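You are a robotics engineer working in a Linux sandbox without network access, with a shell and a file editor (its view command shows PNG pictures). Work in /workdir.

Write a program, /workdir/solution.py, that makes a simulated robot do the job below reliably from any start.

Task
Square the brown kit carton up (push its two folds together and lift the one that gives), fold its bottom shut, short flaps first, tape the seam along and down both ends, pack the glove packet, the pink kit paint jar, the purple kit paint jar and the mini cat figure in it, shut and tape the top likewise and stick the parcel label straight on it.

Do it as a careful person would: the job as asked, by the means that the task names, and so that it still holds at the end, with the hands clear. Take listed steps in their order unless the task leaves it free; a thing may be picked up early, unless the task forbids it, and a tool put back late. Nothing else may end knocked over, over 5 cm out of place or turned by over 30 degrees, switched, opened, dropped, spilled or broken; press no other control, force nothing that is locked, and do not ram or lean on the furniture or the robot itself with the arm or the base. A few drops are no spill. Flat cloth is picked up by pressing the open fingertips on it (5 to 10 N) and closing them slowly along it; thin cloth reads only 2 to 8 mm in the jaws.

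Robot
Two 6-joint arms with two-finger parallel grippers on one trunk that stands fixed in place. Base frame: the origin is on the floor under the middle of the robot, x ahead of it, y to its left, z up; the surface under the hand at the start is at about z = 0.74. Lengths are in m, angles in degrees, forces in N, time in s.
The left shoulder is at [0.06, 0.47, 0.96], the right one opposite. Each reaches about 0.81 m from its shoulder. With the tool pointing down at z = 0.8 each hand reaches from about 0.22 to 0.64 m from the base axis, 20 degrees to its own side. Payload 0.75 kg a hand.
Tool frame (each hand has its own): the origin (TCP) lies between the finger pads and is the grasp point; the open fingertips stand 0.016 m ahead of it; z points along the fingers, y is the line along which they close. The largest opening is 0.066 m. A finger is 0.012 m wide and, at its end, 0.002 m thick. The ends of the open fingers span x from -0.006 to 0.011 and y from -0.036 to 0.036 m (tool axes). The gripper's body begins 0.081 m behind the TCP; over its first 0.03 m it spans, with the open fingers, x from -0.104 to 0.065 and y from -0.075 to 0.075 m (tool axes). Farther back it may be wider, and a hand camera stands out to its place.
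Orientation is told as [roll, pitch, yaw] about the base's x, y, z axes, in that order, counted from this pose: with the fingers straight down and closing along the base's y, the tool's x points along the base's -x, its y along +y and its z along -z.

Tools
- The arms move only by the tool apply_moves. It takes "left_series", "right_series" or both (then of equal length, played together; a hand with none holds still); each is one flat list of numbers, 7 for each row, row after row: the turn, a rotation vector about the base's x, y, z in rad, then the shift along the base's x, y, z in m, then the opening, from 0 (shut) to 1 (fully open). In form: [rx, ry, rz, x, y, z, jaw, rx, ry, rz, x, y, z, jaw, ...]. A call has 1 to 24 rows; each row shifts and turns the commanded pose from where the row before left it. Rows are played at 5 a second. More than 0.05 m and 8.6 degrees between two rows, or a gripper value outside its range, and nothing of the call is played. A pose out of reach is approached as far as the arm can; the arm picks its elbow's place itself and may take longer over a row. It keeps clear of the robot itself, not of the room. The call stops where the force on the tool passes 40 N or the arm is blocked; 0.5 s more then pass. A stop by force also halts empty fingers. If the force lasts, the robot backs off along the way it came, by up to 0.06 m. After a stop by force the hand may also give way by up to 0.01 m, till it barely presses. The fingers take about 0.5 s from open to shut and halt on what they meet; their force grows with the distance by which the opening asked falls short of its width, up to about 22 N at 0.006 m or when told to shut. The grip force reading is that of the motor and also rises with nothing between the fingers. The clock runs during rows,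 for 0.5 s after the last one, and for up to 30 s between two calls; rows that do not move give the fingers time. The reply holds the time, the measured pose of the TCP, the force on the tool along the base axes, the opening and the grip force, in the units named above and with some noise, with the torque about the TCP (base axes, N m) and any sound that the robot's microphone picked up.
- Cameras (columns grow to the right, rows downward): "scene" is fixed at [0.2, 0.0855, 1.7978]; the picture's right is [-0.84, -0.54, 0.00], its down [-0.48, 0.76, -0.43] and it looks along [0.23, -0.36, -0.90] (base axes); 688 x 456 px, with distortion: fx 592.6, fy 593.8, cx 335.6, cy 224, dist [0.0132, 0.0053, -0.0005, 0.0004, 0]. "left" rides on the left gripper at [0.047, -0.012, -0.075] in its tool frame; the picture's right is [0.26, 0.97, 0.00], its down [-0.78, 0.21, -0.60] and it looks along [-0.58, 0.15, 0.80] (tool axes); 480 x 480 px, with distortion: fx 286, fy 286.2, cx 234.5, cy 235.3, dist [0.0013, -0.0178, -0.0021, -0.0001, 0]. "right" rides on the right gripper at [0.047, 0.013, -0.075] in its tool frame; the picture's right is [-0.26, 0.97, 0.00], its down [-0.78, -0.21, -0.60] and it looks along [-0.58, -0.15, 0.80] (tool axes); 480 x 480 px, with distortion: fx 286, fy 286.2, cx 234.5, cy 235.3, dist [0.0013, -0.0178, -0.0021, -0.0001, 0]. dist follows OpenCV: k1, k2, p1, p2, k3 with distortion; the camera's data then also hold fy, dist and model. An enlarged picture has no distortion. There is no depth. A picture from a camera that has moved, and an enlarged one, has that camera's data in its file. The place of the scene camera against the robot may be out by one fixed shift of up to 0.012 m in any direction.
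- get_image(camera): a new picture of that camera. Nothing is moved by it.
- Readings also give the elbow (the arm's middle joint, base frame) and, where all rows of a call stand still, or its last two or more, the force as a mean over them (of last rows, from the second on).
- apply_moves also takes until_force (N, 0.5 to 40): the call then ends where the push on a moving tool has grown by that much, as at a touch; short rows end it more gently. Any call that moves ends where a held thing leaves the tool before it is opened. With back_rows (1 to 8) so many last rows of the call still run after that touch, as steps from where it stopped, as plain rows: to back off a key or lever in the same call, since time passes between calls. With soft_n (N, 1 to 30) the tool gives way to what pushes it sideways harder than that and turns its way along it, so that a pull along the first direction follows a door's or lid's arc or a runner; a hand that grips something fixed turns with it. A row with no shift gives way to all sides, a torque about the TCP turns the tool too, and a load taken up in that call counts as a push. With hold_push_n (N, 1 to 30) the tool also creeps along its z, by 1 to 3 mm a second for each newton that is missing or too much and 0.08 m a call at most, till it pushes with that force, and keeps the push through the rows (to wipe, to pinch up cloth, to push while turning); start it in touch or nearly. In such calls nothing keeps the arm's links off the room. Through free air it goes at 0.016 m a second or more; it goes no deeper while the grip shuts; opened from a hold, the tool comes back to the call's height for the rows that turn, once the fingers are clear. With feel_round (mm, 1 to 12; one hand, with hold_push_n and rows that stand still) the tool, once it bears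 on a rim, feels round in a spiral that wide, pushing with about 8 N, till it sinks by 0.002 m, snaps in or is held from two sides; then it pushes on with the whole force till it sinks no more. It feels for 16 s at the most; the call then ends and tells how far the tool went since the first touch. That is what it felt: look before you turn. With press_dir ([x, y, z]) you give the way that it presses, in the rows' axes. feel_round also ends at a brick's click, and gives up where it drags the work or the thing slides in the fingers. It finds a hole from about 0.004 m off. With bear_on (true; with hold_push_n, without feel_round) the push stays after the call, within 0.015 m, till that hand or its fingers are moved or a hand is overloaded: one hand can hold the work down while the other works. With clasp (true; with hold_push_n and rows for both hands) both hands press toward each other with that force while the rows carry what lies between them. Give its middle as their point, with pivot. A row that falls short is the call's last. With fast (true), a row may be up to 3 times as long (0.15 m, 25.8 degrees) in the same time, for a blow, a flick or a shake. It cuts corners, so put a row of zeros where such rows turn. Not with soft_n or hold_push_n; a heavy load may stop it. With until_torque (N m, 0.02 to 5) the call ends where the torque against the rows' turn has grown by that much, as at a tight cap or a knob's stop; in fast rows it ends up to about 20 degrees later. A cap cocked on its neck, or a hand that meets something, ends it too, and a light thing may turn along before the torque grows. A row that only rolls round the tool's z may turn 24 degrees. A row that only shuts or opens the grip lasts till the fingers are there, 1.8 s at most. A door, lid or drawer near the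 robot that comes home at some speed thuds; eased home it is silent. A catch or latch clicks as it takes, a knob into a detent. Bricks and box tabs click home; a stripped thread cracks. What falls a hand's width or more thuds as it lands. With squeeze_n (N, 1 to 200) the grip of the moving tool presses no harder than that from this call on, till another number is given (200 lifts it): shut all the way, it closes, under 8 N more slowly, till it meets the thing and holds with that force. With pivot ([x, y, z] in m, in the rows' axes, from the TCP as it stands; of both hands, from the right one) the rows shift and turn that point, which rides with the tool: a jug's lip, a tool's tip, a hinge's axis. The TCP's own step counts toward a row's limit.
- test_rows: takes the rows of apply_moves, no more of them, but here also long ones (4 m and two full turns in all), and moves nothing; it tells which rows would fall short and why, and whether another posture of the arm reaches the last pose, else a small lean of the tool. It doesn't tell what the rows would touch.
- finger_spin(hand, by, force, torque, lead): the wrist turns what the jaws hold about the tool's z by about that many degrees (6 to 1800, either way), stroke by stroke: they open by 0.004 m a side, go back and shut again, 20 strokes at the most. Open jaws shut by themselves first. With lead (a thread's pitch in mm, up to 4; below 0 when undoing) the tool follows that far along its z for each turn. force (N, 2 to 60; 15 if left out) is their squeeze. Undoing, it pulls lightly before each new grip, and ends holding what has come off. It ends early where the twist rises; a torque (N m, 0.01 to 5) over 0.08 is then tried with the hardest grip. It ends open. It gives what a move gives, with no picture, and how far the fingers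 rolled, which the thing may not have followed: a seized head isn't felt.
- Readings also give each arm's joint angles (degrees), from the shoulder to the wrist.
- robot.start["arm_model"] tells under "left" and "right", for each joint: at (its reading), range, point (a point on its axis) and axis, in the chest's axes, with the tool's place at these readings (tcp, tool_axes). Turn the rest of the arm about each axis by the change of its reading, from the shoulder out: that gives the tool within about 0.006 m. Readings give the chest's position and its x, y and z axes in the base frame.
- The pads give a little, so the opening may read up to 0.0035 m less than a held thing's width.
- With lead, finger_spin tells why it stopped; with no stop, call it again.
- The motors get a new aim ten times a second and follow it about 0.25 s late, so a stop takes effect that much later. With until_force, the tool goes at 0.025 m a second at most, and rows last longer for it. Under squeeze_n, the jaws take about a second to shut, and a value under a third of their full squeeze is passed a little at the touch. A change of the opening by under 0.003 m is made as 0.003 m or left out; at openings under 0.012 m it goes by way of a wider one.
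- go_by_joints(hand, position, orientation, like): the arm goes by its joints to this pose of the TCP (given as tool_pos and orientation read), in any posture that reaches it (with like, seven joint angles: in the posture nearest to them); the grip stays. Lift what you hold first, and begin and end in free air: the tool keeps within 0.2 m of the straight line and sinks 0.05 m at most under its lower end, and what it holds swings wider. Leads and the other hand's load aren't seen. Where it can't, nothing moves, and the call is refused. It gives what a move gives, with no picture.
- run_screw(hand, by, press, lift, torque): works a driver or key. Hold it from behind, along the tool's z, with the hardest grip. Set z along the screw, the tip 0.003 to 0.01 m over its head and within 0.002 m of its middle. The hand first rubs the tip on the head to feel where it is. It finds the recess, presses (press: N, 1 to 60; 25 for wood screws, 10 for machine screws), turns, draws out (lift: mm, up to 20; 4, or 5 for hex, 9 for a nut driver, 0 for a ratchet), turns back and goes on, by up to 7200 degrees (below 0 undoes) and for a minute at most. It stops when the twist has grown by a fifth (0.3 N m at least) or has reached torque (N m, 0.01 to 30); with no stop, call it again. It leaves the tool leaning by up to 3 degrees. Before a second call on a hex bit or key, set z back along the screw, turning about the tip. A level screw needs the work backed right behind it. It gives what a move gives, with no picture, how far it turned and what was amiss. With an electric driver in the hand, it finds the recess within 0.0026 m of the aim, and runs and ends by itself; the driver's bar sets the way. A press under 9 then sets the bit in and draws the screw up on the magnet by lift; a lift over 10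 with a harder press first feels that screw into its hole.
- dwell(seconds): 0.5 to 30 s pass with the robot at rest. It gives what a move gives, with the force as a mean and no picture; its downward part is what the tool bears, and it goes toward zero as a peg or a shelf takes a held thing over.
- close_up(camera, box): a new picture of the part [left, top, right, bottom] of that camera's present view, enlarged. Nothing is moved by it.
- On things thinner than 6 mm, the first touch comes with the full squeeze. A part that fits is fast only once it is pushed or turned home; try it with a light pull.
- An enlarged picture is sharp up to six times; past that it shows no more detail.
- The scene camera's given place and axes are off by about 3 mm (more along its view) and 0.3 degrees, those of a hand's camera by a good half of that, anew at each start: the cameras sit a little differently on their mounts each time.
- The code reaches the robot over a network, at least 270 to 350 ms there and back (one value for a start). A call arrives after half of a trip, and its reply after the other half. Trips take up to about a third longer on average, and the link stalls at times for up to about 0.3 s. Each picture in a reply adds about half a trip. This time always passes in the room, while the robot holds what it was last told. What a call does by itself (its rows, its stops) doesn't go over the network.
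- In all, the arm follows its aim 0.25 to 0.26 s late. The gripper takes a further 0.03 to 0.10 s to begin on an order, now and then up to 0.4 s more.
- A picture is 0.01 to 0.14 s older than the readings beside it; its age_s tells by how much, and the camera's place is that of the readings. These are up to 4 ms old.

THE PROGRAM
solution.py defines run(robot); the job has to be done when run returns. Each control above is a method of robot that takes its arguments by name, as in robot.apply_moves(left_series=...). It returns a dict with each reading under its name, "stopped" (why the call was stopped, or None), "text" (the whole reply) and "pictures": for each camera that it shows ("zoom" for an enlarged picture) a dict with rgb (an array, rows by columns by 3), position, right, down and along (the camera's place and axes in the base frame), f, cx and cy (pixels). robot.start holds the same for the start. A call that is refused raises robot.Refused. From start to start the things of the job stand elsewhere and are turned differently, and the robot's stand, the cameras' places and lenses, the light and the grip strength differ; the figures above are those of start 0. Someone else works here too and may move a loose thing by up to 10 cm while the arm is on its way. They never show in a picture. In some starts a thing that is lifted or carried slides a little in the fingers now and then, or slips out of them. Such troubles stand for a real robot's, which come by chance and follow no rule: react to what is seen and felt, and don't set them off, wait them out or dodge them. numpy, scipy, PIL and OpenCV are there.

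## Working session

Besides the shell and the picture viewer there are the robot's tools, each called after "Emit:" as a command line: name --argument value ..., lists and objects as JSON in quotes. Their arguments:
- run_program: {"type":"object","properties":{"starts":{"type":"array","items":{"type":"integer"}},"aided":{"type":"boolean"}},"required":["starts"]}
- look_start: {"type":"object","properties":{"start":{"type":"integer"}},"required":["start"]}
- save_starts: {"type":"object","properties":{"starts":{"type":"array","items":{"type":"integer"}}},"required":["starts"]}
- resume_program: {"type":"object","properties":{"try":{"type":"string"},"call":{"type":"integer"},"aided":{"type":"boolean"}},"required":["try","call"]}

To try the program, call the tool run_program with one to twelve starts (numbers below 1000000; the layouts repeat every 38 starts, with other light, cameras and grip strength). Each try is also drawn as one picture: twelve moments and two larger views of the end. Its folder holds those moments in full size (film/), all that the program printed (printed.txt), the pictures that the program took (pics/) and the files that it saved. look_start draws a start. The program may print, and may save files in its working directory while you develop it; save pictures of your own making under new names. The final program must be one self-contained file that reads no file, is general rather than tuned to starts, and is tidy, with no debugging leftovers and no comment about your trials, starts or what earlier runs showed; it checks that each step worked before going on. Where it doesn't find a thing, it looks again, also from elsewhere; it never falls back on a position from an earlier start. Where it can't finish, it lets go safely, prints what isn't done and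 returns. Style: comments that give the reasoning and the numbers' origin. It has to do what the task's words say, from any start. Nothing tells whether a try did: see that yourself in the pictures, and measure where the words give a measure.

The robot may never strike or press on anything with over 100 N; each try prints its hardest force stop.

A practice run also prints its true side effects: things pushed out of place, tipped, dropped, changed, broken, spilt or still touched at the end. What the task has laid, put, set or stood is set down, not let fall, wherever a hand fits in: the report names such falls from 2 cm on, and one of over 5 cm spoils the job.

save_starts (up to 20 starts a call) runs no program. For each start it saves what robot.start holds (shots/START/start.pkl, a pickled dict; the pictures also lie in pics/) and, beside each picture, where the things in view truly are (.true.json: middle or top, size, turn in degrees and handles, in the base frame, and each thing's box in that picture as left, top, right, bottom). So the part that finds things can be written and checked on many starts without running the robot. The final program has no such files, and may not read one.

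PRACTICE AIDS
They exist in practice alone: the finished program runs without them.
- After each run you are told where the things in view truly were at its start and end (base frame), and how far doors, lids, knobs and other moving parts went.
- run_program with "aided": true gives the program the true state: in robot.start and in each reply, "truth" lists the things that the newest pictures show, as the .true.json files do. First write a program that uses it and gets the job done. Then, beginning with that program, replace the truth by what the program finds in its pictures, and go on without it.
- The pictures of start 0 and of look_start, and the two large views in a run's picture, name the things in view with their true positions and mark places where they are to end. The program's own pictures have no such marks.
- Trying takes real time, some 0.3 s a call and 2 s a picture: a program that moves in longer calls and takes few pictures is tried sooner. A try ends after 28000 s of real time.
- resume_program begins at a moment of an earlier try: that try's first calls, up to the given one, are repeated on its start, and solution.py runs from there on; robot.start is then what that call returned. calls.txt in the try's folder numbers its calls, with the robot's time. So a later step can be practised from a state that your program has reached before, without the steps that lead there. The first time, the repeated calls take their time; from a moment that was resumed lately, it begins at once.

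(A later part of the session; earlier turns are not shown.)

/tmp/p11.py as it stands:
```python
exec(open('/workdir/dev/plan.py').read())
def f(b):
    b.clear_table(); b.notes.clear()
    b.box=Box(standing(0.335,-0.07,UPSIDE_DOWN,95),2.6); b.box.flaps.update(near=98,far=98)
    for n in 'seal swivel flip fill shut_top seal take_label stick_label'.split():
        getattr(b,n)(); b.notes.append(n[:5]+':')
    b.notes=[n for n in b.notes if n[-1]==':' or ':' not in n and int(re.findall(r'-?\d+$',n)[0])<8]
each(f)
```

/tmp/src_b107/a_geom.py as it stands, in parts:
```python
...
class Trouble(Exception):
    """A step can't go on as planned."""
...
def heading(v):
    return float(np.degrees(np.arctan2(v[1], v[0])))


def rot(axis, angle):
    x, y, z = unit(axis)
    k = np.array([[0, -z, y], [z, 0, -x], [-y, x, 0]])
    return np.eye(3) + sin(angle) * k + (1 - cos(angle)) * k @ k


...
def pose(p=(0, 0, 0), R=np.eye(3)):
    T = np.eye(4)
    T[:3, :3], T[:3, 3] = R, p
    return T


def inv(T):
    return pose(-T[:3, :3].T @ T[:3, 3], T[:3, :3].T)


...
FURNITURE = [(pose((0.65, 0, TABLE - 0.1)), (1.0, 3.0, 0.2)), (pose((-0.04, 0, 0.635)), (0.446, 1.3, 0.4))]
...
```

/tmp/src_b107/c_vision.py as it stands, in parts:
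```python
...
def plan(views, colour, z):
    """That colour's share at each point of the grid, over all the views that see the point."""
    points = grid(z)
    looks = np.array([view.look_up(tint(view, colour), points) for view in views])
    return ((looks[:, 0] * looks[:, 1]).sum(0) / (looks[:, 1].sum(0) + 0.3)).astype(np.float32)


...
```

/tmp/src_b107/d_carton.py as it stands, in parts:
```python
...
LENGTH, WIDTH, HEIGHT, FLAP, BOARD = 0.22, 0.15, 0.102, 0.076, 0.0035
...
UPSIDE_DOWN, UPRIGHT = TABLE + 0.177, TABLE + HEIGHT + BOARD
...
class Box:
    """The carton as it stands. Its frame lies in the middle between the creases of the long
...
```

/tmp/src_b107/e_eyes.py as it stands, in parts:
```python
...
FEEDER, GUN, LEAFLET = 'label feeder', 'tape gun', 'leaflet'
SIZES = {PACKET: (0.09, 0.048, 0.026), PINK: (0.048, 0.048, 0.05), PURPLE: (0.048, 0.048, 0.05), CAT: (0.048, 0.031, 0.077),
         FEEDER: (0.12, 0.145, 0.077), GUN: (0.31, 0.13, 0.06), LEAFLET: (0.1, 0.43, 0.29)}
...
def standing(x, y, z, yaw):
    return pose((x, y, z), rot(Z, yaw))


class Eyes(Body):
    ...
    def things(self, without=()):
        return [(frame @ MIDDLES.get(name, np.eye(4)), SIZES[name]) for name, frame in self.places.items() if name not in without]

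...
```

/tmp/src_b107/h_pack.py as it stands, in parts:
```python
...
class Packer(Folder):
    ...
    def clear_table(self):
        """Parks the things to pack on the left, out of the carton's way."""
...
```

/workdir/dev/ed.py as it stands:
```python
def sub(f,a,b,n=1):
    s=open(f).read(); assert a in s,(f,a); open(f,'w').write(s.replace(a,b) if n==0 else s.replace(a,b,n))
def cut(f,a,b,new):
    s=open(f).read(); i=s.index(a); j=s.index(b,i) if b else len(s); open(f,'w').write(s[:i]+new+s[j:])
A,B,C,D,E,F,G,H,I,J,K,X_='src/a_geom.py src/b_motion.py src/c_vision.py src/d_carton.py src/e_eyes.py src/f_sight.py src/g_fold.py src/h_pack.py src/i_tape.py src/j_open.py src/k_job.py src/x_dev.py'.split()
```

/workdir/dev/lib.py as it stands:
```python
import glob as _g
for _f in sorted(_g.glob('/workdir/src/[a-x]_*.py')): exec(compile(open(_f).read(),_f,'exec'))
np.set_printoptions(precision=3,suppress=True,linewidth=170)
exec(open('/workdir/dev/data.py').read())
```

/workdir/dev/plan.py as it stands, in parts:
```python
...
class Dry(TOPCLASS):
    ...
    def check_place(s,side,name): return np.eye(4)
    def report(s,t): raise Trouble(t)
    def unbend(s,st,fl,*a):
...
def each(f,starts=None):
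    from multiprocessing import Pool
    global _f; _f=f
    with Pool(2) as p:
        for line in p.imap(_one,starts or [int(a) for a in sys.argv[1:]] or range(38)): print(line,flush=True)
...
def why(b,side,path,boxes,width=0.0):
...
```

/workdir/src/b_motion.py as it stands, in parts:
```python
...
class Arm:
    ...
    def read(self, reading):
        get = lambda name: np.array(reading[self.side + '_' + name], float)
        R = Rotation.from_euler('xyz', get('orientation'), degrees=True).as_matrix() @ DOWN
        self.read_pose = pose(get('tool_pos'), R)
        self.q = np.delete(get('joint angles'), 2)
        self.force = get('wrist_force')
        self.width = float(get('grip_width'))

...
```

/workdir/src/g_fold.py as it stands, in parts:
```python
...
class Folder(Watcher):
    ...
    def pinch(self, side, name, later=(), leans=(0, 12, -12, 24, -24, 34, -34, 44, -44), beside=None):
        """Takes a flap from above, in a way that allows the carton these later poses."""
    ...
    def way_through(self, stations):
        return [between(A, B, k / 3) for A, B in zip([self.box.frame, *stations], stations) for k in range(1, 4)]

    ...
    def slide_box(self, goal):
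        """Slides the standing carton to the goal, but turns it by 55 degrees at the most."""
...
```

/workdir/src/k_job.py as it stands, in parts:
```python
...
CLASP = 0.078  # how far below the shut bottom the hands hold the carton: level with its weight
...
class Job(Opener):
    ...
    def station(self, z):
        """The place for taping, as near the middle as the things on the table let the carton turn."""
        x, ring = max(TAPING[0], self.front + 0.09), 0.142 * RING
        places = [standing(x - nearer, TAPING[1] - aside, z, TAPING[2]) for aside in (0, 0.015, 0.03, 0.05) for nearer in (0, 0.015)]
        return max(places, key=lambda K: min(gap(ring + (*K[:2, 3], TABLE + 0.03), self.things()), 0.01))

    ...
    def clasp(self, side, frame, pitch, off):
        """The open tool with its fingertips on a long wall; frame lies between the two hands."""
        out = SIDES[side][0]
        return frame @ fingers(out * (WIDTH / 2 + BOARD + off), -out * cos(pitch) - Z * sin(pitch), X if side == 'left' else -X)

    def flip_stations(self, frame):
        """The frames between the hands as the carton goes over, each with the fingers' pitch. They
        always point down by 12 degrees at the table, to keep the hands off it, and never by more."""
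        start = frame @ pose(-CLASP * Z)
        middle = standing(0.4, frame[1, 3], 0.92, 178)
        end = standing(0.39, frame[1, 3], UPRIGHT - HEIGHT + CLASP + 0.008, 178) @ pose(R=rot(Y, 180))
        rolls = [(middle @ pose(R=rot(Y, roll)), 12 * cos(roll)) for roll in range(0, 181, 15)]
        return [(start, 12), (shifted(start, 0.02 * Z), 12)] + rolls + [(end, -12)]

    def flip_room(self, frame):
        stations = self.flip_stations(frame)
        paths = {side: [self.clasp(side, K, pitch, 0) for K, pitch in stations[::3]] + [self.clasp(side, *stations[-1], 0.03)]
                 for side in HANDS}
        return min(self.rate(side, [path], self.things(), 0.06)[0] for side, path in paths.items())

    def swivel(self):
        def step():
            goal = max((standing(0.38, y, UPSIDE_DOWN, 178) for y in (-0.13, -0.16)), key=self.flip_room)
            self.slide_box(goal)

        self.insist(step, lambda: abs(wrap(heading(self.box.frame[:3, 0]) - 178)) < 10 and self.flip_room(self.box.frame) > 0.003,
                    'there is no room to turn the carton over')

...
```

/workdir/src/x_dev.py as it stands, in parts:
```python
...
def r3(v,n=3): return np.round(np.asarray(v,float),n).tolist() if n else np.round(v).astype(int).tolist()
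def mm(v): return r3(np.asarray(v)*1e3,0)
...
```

```bash
cd /workdir; cat > /tmp/p13.py <<'E'
exec(open('/workdir/dev/plan.py').read())
for st in (3,30,29,31,8,10):
    b=Dry(st); print(st,r3([b.front,b.left_edge]),{n[:4]:mm(K[:2,3])+[round(heading(K[:3,0]))] for n,K in b.places.items() if n in (FEEDER,LEAFLET,GUN)},'station',mm(b.station(0.9)[:2,3]))
print(SIZES[FEEDER]); import inspect
b=Dry(8); b.clear_table(); b.box=Box(standing(0.39,-0.13,UPRIGHT,178)); b.box.flaps.update(left=-52,right=-52)
tp=b.station(UPRIGHT); way=(tp,standing(max(0.315, b.front + 0.055), -0.035, UPRIGHT, 90))
b.pinch('left','near',way); print(b.way); H=inv(b.box.frame)@b.left.goal
print(why(b,'left',[K@H for K in b.way_through(way)],FURNITURE))
for st in (29,31):
    b=Dry(st); b.clear_table()
    print([[round(b.flip_room(standing(x,y,UPSIDE_DOWN,178))*1e3) for y in (-0.1,-0.13,-0.16,-0.19)] for x in (0.35,0.38)])
    S=b.flip_stations(standing(0.38,-0.13,UPSIDE_DOWN,178)); print(why(b,'left',[b.clasp('left',*S[k],o) for k,o in ((0,0),(9,0),(-1,0.03))],FURNITURE+b.things(),0.06))
E
OMP_NUM_THREADS=1 python3 /tmp/p13.py; grep -n "def things" -A14 src/e_eyes.py
```

```text
3 [0.224, 0.416] {'labe': [515, -9, -78], 'tape': [567, -651, -7], 'leaf': [665, -233, 7]} station [345, -145]
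30 [0.228, 0.368] {'labe': [474, 6, -58], 'tape': [499, -690, 33], 'leaf': [622, -345, -1]} station [345, -165]
29 [0.224, 0.464] {'labe': [431, 119, -93], 'tape': [465, -574, -9], 'leaf': [655, -349, 13]} station [345, -130]
31 [0.228, 0.364] {'labe': [427, 132, -81], 'tape': [556, -671, 20], 'leaf': [645, -251, 1]} station [345, -145]
8 [0.276, 0.364] {'labe': [585, 77, -78], 'tape': [498, -634, 7], 'leaf': [684, -347, 3]} station [366, -115]
10 [0.25, 0.42] {'labe': [585, 148, -68], 'leaf': [695, -149, -2], 'tape': [520, -640, 5]} station [360, -145]
(0.12, 0.145, 0.077)
(-34, 0, 1)
s66 a55 g100#-2[-2, 0, 16] q[60, 37, 72, 33, 52, 114]
   s63 a55 g100#-2[-2, 0, 16] q[55, 39, 69, 36, 65, 94]
   s41 a55 g100#-2[-2, 0, 16] q[51, 44, 59, 34, 81, 79]
   s40 a55 g100#-2[-2, 0, 16] q[48, 45, 59, 32, 89, 68]
   s35 a55 g100#-2[-2, 0, 16] q[46, 46, 56, 28, 97, 57]
   s29 a55 g100#-2[-2, 0, 16] q[45, 48, 53, 24, 104, 46]
[[-21, -22, -10, 6], [-37, -36, -26, 4]]
s43 a18 g-36#-7[-95, -22, -135] q[43, 48, 93, 117, 55, 35]
   s49 a55 g31#-7[10, 75, -98] q[40, 46, 87, 115, 64, -63]
   s45 a51 g-22#-7[62, -5, -79] q[39, 48, 95, 114, 58, -146]
[[-24, -19, -5, 8], [-38, -36, -19, 7]]
s43 a18 g-36#-7[-95, -22, -135] q[43, 48, 93, 117, 55, 35]
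   s49 a55 g31#-7[10, 75, -106] q[40, 46, 87, 115, 64, -63]
   s45 a51 g-19#-7[65, -5, -92] q[39, 48, 95, 114, 58, -146]
80:    def things(self, without=()):
81-        return [(frame @ MIDDLES.get(name, np.eye(4)), SIZES[name]) for name, frame in self.places.items() if name not in without]
82-
83-    def around(self, without=()):
84-        """The things on the table and the carton as boxes, less the named things and flaps."""
85-        return self.things(without) + (self.box.parts(without) if self.box else [])
86-
87-    def aim_camera(self, side, eye, target, roll):
88-        """The tool's pose for a look at the target, which is kept above the fingers in the picture."""
89-        along = unit(np.subtract(target, eye))
90-        outward = unit((np.asarray(eye) - SHOULDER[side]) * vec(1, 1, 0))
91-        right = unit(np.cross(rot(along, roll) @ (outward + Z), along))
92-        axes = rot(right, -16) @ np.column_stack([right, np.cross(along, right), along])
93-        return pose(eye, axes) @ inv(self.mounts[side])
94-
```

```bash
cd /workdir; cat > /tmp/e1.py <<'E'
exec(open('dev/ed.py').read())
sub('dev/plan.py',"def report(s,t): raise Trouble(t)","def report(s,t): raise")
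sub(K,"""            goal = max((standing(0.38, y, UPSIDE_DOWN, 178) for y in (-0.13, -0.16)), key=self.flip_room)
            self.slide_box(goal)
""","""            places = [standing(x, y, UPSIDE_DOWN, 178) for x, y in ((0.38, -0.12), (0.38, -0.15), (0.36, -0.175), (0.35, -0.2))]
            self.slide_box(max(places, key=lambda K: min(self.flip_room(K), 0.015)))
""")
sub(K,"'there is no room to turn the carton over')","'there is no room to turn the carton over', 5)")
E
python3 /tmp/e1.py;  OMP_NUM_THREADS=1 python3 /tmp/p11.py 8 29 31 3 30| sed 's/\[[0-9]* calls.*//; s/seal: swive: flip: fill: shut_: seal: take_: stick:/OK/' | sed -E 's/ [a-z_]+\.[lr]([1-9][0-9]|[89])//g' | cut -c1-250; cat src/h_pack.py
```

```text
8 seal: swive: flip: fill: shut_: plan_s.l7 seal: take_: stick:  
29 seal: TROUBLE the left hand has no room in swivel>insist>insist>step>slide_box>slide>best>best 
31 seal: TROUBLE the left hand has no room in swivel>insist>insist>step>slide_box>slide>best>best 
3 TROUBLE the left hand has no room in seal>tape_end>insist>insist>step>place_box>insist>insist>step>slide_box>slide>best>best 
30 TROUBLE the left hand has no room in seal>tape_end>insist>insist>step>place_box>insist>insist>step>slide_box>slide>best>best 
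# ---------------------------------------------------------------- packing
# The short flaps sweep through both ends of the carton when they are pressed in. Only the flat
# packet may lie there; the jars and the cat stand in a row across the middle. The packet goes
# in tilted by 15 degrees, which keeps the hand's rail off the short flap above it.

FLOOR = -HEIGHT - 0.0005  # in the middle; the short flaps raise it by a board at the ends
PLACES = {
    PACKET: [pose((0.046 * end, y, FLOOR + BOARD + 0.0195), rot(Y, -15 * end) @ rot(Z, 90))
             for end in (-1, 1) for y in (0.012, -0.012)],
    PINK: [pose((0, 0.047, FLOOR + 0.025), rot(Z, yaw)) for yaw in (90, 70, 110)],
    PURPLE: [pose((0, -0.047, FLOOR + 0.025), rot(Z, yaw)) for yaw in (90, 70, 110)],
    CAT: [pose((0, 0, FLOOR + 0.0385))]}
# How far over its middle each is held, and the squeeze in N; the packet is of thin card.
HOLDS = {PACKET: (0.013, 7), PINK: (0.019, 14), PURPLE: (0.019, 14), CAT: (0.0275, 10)}
PARKED = 0.17  # the work on the carton stays to the right of this y


class Packer(Folder):
    def plan_carry(self, side, name, goals, exact):
        """The tool's poses at both ends and the goal, for the best way to bring a thing to one of
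        these goals; None if there is none. Only the packet has to be gripped in one direction."""
        frame, size, boxes = self.places[name], SIZES[name], self.around([name])
        yaws = (0, 180) if name == PACKET or name == CAT and exact else range(0, 360, 20)
        picks = [frame @ pose(R=rot(Z, yaw)) for yaw in yaws]
        puts = [goal @ pose(R=rot(Z, yaw)) for goal in goals for yaw in ((0, 180) if exact else range(0, 360, 30))]
        plans = []
        for lean in (0, 8, -8, 16, -16, 24, -24) + (34, -34, 44, -44) * (not exact):
            hold = tool((HOLDS[name][0] + 1e-4 * abs(lean)) * Z, rot(Y, lean) @ -Z, Y)
            rate = lambda frames, rise, width: self.rate(side, [[shifted(K @ hold, rise * Z), K @ hold] for K in frames], boxes, width)
            room, pick = rate(picks, 0.07, OPENING if len(yaws) > 2 else min(size[1] + 0.018, OPENING))
            if room > 0.003:
                room_there, put = rate(puts, 0.1, size[1] + 0.008)
                if room_there > 0.003:
                    goal = puts[put] @ inv(picks[pick]) @ frame
                    plans.append((min(room, room_there, 0.0095) - 1e-4 * abs(lean), picks[pick] @ hold, puts[put] @ hold, goal))
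                    if min(room, room_there) >= 0.0095:
                        break
        return max(plans, key=lambda plan: plan[0])[1:] if plans else None

    def descend(self, side, T, speed=0.08):
        """Goes straight to T from a settled pose, and tells whether nothing was in the way."""
        free = self.move({side: T}, speed=speed) and norm(self.arms[side].lag) < 0.009
        if free:
            self.settle(side, tries=2)
        return free

    def pick(self, side, name, T):
        """Takes a thing with the tool at T, as corrected by a last look, and tells whether it has it."""
        arm, size = self.arms[side], SIZES[name]
        self.travel(side, shifted(T, 0.07 * Z), self.around(), OPENING if size[1] > 0.04 else 0.056)
        self.settle(side)
        correction = self.check_place(side, name)
        if correction is None:
            return False
        T = correction @ T
        self.move({side: shifted(T, 0.045 * Z)})
        self.settle(side)
        if self.descend(side, T):
            self.grip(side, 0, rest=3, squeeze_n=HOLDS[name][1])
            if abs(arm.width - size[1]) < 0.011 and self.shift(side, 0.07 * Z) and arm.width > 0.02:
                arm.load = at(inv(T) @ self.places.pop(name), box_points(size))
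                return True
        self.release(side, OPENING)
        return False

    def release(self, side, width):
        """The fingers open wide only when they are over the neighbours, before the hand goes up."""
        arm = self.arms[side]
        arm.load = np.zeros((0, 3))
        self.grip(side, min(arm.width + 0.011, width), rest=2)
        self.shift(side, 0.007 * Z)
        self.grip(side, width)
        self.shift(side, 0.11 * Z if arm.goal[2, 3] < 0.83 else 0.03 * Z)

    def carry(self, side, name, plan):
        """Tries to bring a thing to its goal, and tells whether it was set down there."""
        arm, (pick, put, goal) = self.arms[side], plan
        if not self.pick(side, name, pick):
            return False
        held = self.travel(side, shifted(put, (0.115 if self.boxed(goal) else 0.06) * Z), self.around())
        if held:
            self.settle(side)
            held = self.descend(side, shifted(put, 0.01 * Z))
            held = held and self.move({side: shifted(put, -0.001 * Z)}, speed=0.03)
        held = held and arm.width > 0.02
        self.places[name] = standing(*(goal if held else arm.tcp)[:2, 3], TABLE + SIZES[name][2] / 2,
                                     heading(goal[:3, 0]) * (name in (PACKET, CAT)))
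        self.release(side, min(max(arm.width, 0.03) + 0.02, OPENING))
        if not held:
            self.find_again(name)
        return held

    def boxed(self, frame):
        return isinstance(self.box, Box) and (np.abs(at(inv(self.box.frame), frame[:3, 3]))[:2] < (LENGTH / 2, WIDTH / 2)).all()

    def plan_parking(self, side, name):
        """A way to a spot that lies on the table and leaves a finger's room round the thing: on the
        left, or for the right hand in the middle, from where the left one takes it on."""
        xs = np.arange(0.28, 0.61, 0.012)
        xs, ys = (xs, np.arange(0.45, PARKED + 0.005, -0.012)) if side == 'left' else (xs[:9:2], np.arange(0.04, -0.09, -0.02))
        others, reach = self.around([name]), max(SIZES[name][:2]) / 2
        spots = [pose((x, y, TABLE + SIZES[name][2] / 2)) for y in ys for x in xs
                 if min(x - self.front, self.left_edge - y) > reach + 0.014
                 and gap(vec(x, y, TABLE + 0.005)[None], others) > reach + 0.028]
        return self.plan_carry(side, name, spots[:5], False)

    def clear_table(self):
        """Parks the things to pack on the left, out of the carton's way."""
        for _ in range(16):
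            names = sorted((name for name in HOLDS if self.places[name][1, 3] < PARKED), key=lambda name: -self.places[name][1, 3])
            plans = ((side, name, self.plan_parking(side, name)) for side in HANDS for name in (names if side == 'left' else names[::-1]))
            side, name, plan = next((choice for choice in plans if choice[2]), (None,) * 3)
            if not names:
                return
            if plan is None:
                break
            self.carry(side, name, plan)
            if side == 'right' or self.places[name][1, 3] < PARKED:
                self.go_home(side)
        raise Trouble('the table cannot be cleared for the carton')

    def pack(self):
        for name, places in PLACES.items():
            for _ in range(6):
                # What can't be gripped as it has to go in is first put where it can.
                plan = (self.plan_carry('left', name, [self.box.frame @ place for place in places], True)
                        or self.plan_parking('left', name))
                if plan is None:
                    raise Trouble(f'the {name} cannot be put in')
                self.carry('left', name, plan)
                if self.boxed(self.places[name]):
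                    break
            else:
                raise Trouble(f'the {name} does not stay in the fingers')
            del self.places[name]
```

```bash
cd /workdir; cat > /tmp/e1.py <<'E'
exec(open('dev/ed.py').read())
sub(K,'''        middle = standing(0.4, frame[1, 3], 0.92, 178)
        end = standing(0.39, frame[1, 3], UPRIGHT - HEIGHT + CLASP + 0.008, 178) @ pose(R=rot(Y, 180))
''','''        (x, y), yaw = frame[:2, 3], heading(frame[:3, 0])
        middle = standing(x + 0.02, y, 0.92, yaw)
        end = standing(x + 0.01, y, UPRIGHT - HEIGHT + CLASP + 0.008, yaw) @ pose(R=rot(Y, 180))
''')
E
python3 /tmp/e1.py; cat > /tmp/p13.py <<'E'
exec(open('/workdir/dev/plan.py').read())
def f(b):
    b.clear_table(); b.notes=[]; o=''
    for h in (165,178,190,202): o+=f'\n {h} '+' | '.join(' '.join(f'{max(-99,round(b.flip_room(standing(x,y,UPSIDE_DOWN,h))*1e3)):3d}' for y in (-0.08,-0.11,-0.14,-0.17)) for x in (0.30,0.33,0.36,0.39))
    return o
each(f,[0,29,31,3,30])
E
OMP_NUM_THREADS=1 python3 /tmp/p13.py
```

```text
0  
 165 -99 -99 -99 -99 | -99 -99 -99 -99 | -99 -99 -99 -99 | -99 -99 -99 -99
 178 -99 -99 -99 -99 |  12 -99 -99 -99 |  18  18  18  18 |  18  18  18  18
 190   7   8   8   8 |  13  15  18  18 |  18  18  18  18 |  18  18  18  18
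 202 -99 -99 -99 -99 | -99 -99 -99 -99 | -99 -99 -99 -99 |   5   5   5   0 [63 calls 297 rows 2s]
29  
 165 -99 -99 -99 -99 | -99 -99 -99 -99 | -99 -99 -99 -99 | -99 -99 -99 -99
 178 -99 -99 -99 -99 |   7 -99 -99 -99 | -16 -18 -19 -15 | -38 -38 -36 -16
 190   7   8   8   8 |   7  10  15  18 |   7   7  15  18 |  -3  -5  -6  -1
 202 -99 -99 -99 -99 | -99 -99 -99 -99 | -99 -99 -99 -99 |   5   5   5   0 [40 calls 223 rows 2s]
31  
 165 -99 -99 -99 -99 | -99 -99 -99 -99 | -99 -99 -99 -99 | -99 -99 -99 -99
 178 -99 -99 -99 -99 |   2 -99 -99 -99 | -26 -23 -18 -10 | -38 -38 -36 -11
 190   7   8   8   8 |  13  13  17  18 |   7   7  16  18 |  -7  -3   2   7
 202 -99 -99 -99 -99 | -99 -99 -99 -99 | -99 -99 -99 -99 |   5   5   5   0 [52 calls 279 rows 2s]
3  
 165 -99 -99 -99 -99 | -99 -99 -99 -99 | -99 -99 -99 -99 | -99 -99 -99 -99
 178 -99 -99 -99 -99 |  12 -99 -99 -99 |  18  18  13  16 |   7   7   7   7
 190   7   8   8   8 |  13  15  18  18 |  18  18  18  18 |  18  18  18  18
 202 -99 -99 -99 -99 | -99 -99 -99 -99 | -99 -99 -99 -99 |   5   5   5   0 [38 calls 181 rows 1s]
30  
 165 -99 -99 -99 -99 | -99 -99 -99 -99 | -99 -99 -99 -99 | -99 -99 -99 -99
 178 -99 -99 -99 -99 |  10 -99 -99 -99 |   7   7   7   7 |   7   7   2  -7
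 190   7   8   8   8 |  13  15  18  18 |   9   7   7  12 |   7   7   7   7
 202 -99 -99 -99 -99 | -99 -99 -99 -99 | -99 -99 -99 -99 |   5   5   5   0 [50 calls 228 rows 2s]
```

```bash
cd /workdir; ls; wc -l src/*.py
```

```text
dev
exp
old
pics
runs
shots
solution.py
src
src_old
start0
v
   278 src/a_geom.py
   268 src/b_motion.py
   279 src/c_vision.py
    88 src/d_carton.py
   270 src/e_eyes.py
   120 src/f_sight.py
   217 src/g_fold.py
   137 src/h_pack.py
   197 src/i_tape.py
   176 src/j_open.py
   179 src/k_job.py
   172 src/x_dev.py
  2381 total
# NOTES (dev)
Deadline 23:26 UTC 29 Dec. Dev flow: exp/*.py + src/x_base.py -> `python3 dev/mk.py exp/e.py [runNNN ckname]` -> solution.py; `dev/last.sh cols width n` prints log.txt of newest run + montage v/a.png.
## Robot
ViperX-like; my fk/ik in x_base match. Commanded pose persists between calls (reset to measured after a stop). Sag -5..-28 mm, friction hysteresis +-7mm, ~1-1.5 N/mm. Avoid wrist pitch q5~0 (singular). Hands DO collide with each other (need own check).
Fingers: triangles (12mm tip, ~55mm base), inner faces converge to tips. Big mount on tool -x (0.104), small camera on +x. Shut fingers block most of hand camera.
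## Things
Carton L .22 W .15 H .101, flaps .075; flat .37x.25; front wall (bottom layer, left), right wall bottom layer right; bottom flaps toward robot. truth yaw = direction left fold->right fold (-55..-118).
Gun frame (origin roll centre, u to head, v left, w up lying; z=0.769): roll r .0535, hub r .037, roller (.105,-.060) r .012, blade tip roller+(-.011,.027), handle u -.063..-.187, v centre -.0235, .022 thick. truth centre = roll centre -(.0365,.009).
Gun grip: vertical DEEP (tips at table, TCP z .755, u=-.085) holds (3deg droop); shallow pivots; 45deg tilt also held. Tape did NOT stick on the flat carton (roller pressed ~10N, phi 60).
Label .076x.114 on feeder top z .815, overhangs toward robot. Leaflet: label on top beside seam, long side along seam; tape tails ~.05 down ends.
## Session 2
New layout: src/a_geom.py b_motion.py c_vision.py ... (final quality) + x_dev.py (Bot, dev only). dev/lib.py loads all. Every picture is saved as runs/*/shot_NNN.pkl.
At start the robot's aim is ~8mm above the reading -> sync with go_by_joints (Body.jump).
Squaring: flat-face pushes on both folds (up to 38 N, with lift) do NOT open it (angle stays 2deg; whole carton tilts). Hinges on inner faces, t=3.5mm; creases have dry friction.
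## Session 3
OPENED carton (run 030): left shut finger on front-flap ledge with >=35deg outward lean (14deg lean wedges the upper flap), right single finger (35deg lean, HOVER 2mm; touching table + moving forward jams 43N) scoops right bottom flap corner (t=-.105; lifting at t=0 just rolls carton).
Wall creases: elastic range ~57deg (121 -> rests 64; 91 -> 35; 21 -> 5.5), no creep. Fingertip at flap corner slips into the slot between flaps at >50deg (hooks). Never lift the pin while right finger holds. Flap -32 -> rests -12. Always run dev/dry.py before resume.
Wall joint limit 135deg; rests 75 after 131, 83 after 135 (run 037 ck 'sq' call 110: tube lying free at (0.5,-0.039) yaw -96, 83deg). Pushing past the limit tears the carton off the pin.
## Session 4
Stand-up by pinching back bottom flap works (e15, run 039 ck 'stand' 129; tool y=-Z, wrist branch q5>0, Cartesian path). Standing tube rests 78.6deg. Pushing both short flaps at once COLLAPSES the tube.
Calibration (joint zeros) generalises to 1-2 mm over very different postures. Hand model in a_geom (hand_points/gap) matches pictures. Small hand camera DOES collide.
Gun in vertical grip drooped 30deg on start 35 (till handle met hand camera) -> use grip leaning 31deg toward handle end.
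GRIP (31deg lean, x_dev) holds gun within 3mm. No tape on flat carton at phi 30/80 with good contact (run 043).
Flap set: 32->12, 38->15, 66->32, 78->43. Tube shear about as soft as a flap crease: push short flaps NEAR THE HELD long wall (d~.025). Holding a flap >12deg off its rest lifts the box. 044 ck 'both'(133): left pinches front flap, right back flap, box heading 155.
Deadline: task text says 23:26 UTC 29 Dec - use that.
```

```bash
cd /workdir; cat src/k_job.py
```

```text
# ---------------------------------------------------------------- the job
# The gun reaches both ends and the seam only with the carton near one place and heading. It is
# turned over where both hands meet its long walls head on, and packed where the left hand
# comes down into it upright.

TAPING = (0.36, -0.115, 125)
CLASP = 0.078  # how far below the shut bottom the hands hold the carton: level with its weight
LABEL_LENGTH, LABEL_SPOT = 0.114, vec(0, -0.028, BOARD)  # beside the seam, as the leaflet shows


class Job(Opener):
    def short_shut(self, *names):
        """The long flaps jam on short ones that rest at 86 degrees or less."""
        return min(self.box.flaps[name] for name in names) > 88

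    def begin_bottom(self):
        if isinstance(self.box, Tube):
            self.stand_up(standing(max(0.335, self.front + 0.065), -0.07, UPSIDE_DOWN, 92))
        else:
            self.pinch('right', 'left')
        if self.box.flaps['near'] < 30:
            # Pushed next to the wall that is held, the first flap squares the carton instead of shearing it.
            self.box.frame = self.box.frame @ pose(-X * sin(self.box.skew) * WIDTH / 2)
            self.box.skew = 0
            self.fold('left', 'near', [0, 15, 30, 45, 60, 75, 90, 100], 0.063, (15, 5), -0.055 * Y)
        self.fold_short('left', 'near', 162, -0.03 * Y)
        self.let_go('right')

    def shut_bottom(self):
        def far():
            self.pinch('left', 'right', leans=(-24, -12, -34))
            self.fold_short('right', 'far', 157)
            self.let_go('left')

        self.insist(self.begin_bottom, lambda: isinstance(self.box, Box) and self.short_shut('near'), 'a short bottom flap does not stay shut')
        self.insist(far, lambda: self.short_shut('far'), 'a short bottom flap does not stay shut')

    def station(self, z):
        """The place for taping, as near the middle as the things on the table let the carton turn."""
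        x, ring = max(TAPING[0], self.front + 0.09), 0.142 * RING
        places = [standing(x - nearer, TAPING[1] - aside, z, TAPING[2]) for aside in (0, 0.015, 0.03, 0.05) for nearer in (0, 0.015)]
        return max(places, key=lambda K: min(gap(ring + (*K[:2, 3], TABLE + 0.03), self.things()), 0.01))

    def tape_end(self, station):
        def step():
            self.place_box(station, within=0.04)
            self.take_gun()
            if not (laid and self.seam_taped()):
                self.tape()
                laid.append(True)
            self.return_gun()

        laid = []
        self.insist(step, lambda: laid and self.seam_taped() and self.gun_home is None, 'the tape does not hold', 4)

    def seal(self):
        """The gun only works up the end that is far from the left arm. So the carton is turned
        round after one strip, and a second one laps over the first."""
        station = self.station(self.box.frame[2, 3])
        self.insist(lambda: (self.place_box(station), self.fold_long()), lambda: min(self.box.flaps[name] for name in LONG) > 37,
                    'the long flaps do not fold', **dict.fromkeys(LONG, range(-70, 80, 4)))
        self.tape_end(station)
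        self.box.frame = self.box.frame @ pose(R=rot(Z, 180))
        self.tape_end(station)

    def clasp(self, side, frame, pitch, off):
        """The open tool with its fingertips on a long wall; frame lies between the two hands."""
        out = SIDES[side][0]
        return frame @ fingers(out * (WIDTH / 2 + BOARD + off), -out * cos(pitch) - Z * sin(pitch), X if side == 'left' else -X)

    def flip_stations(self, frame):
        """The frames between the hands as the carton goes over, each with the fingers' pitch. They
        always point down by 12 degrees at the table, to keep the hands off it, and never by more."""
        start = frame @ pose(-CLASP * Z)
        (x, y), yaw = frame[:2, 3], heading(frame[:3, 0])
        middle = standing(x + 0.02, y, 0.92, yaw)
        end = standing(x + 0.01, y, UPRIGHT - HEIGHT + CLASP + 0.008, yaw) @ pose(R=rot(Y, 180))
        rolls = [(middle @ pose(R=rot(Y, roll)), 12 * cos(roll)) for roll in range(0, 181, 15)]
        return [(start, 12), (shifted(start, 0.02 * Z), 12)] + rolls + [(end, -12)]

    def flip_room(self, frame):
        stations = self.flip_stations(frame)
        paths = {side: [self.clasp(side, K, pitch, 0) for K, pitch in stations[::3]] + [self.clasp(side, *stations[-1], 0.03)]
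                 for side in HANDS}
        return min(self.rate(side, [path], self.things(), 0.06)[0] for side, path in paths.items())

    def swivel(self):
        def step():
            places = [standing(x, y, UPSIDE_DOWN, 178) for x, y in ((0.38, -0.12), (0.38, -0.15), (0.36, -0.175), (0.35, -0.2))]
            self.slide_box(max(places, key=lambda K: min(self.flip_room(K), 0.015)))

        self.insist(step, lambda: abs(wrap(heading(self.box.frame[:3, 0]) - 178)) < 10 and self.flip_room(self.box.frame) > 0.003,
                    'there is no room to turn the carton over', 5)

    def flip(self):
        stations = self.flip_stations(self.box.frame)
        for side in HANDS:
            self.travel(side, self.clasp(side, *stations[0], 0.02), self.around(), 0.06)
        self.settle(*HANDS)
        self.move({side: self.clasp(side, *stations[0], -0.009) for side in HANDS}, speed=0.04)
        self.move({side: [self.clasp(side, *station, -0.009) for station in stations[1:]] for side in HANDS}, speed=0.08, turn=25)
        self.lower(HANDS, 2.5, 0.02)
        self.move({side: self.clasp(side, shifted(stations[-1][0], -0.006 * Z), -12, 0.03) for side in HANDS}, speed=0.04)
        self.box = Box(standing(*stations[-1][0][:2, 3], UPRIGHT, 178))
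        self.find_box()

    def fill(self):
        self.insist(self.splay, lambda: max(self.box.flaps[name] for name in LONG) < -35, 'the long flaps do not hang outward',
                    **dict.fromkeys(LONG, range(-72, 5, 4)))
        taping = self.station(UPRIGHT)
        self.place_box(taping, standing(max(0.315, self.front + 0.055), -0.035, UPRIGHT, 90))
        self.pack()
        self.place_box(taping)

    def shut_top(self):
        def step():
            self.pinch('left', 'left')
            for name in ('far', 'near'):
                if not self.short_shut(name):
                    self.fold_short('right', name, 152)
            self.let_go('left')

        self.insist(step, lambda: self.short_shut('far', 'near'), 'a short top flap does not stay shut')

    def on_label(self, frame, tilt, sign, aside, hanging):
        """The left tool on the free end of a label that runs along the frame's y. A hanging label
        follows the pads, so the fingers are then turned aside within their plane."""
        T = frame @ fingers(0 * X, Y * cos(tilt) - Z * sin(tilt), sign * Z)
        return turned(T, sign * T[:3, 1] if hanging else Z, aside, frame[:3, 3])

    def take_label(self):
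        """Peels the label off by the end that juts out, and holds it over the carton."""
        def path(*way):
            T = self.on_label(self.places[FEEDER] @ pose((0, 0.016 - LABEL_LENGTH / 2, 0)), *way, False)
            return [shifted(T, -0.045 * T[:3, 2]), T]

        for _ in range(4):
            groups = [product((20, 30), (1, -1), [aside]) for aside in (0, -20, 20, -40, 40, -60)]
            way = self.prefer('left', path, groups, self.around([FEEDER]), 0.025)
            self.travel('left', path(*way)[0], self.around(), 0.025)
            if self.check_place(None, FEEDER) is None:
                continue
            self.move({'left': path(*way)[0]})
            self.settle('left')
            self.descend('left', path(*way)[1], 0.04)
            self.grip('left', 0, rest=3, squeeze_n=200)
            self.shift('left', 0.06 * (Z - self.places[FEEDER][:3, 1]), speed=0.04)
            self.shift('left', 0.08 * Z)
            self.label_hold = way[1:]
            self.travel('left', self.laying(32, 20, up=0.04), self.around())
            feeder = self.places[FEEDER][:3, 3]
            if self.match(FEEDER, [self.look_down(feeder, 0.13)], feeder, 0.02)[0] < SURE[FEEDER]:
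                return
        raise Trouble('the label does not come off its feeder')

    def laying(self, angle, tilt, radius=0.096, up=0.0, back=0.0):
        """The left tool with the label rising at that angle from where its far end belongs."""
        tip = LABEL_SPOT + vec(radius * cos(angle) + back - LABEL_LENGTH / 2, 0, radius * sin(angle) + 0.003 + up)
        return self.on_label(self.box.frame @ standing(*tip, 90), tilt, *self.label_hold, True)

    def stick_label(self):
        """The label hangs by 35 degrees, so its far end touches first and it is laid down about that.
        The right hand holds it while the left one draws its finger from the glue, and presses it on."""
        def dab(lean, aside, turn, x, rise):
            return self.box.frame @ fingers(LABEL_SPOT + vec(x, 0, rise), -(Z + Y * tan(lean) - X * tan(aside)), rot(Z, turn) @ X)

        self.settle('left')
        self.move({'left': [self.laying(*step) for step in ((32, 20, 0.094), (20, 22, 0.095), (10, 24), (1, 26))]}, speed=0.035)
        way = self.best('right', lambda *way: [dab(*way, -0.02, 0.04), dab(*way, -0.02, 0.015)],
                        product((10, 25, 35), (0, 15, 30), range(0, 360, 45)), self.around(LONG))
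        self.travel('right', dab(*way, -0.02, 0.03), self.around(), 0)
        self.settle('right')
        self.move({'right': dab(*way, -0.02, -0.008)}, speed=0.04)
        self.grip('left', 0.012, rest=2)
        self.move({'left': [self.laying(1, 26, up=0.007, back=back) for back in (0.012, 0.03)]}, speed=0.02)
        self.move({'left': self.laying(1, 26, up=0.03, back=0.09)})
        presses = [(x, rise) for x in (0.015, 0.045, -0.045) for rise in (0.015, -0.008, 0.015)]
        self.move({'right': [dab(*way, *spot) for spot in [(-0.02, 0.015)] + presses + [(-0.045, 0.05)]]}, speed=0.04)
        self.find_box()
```

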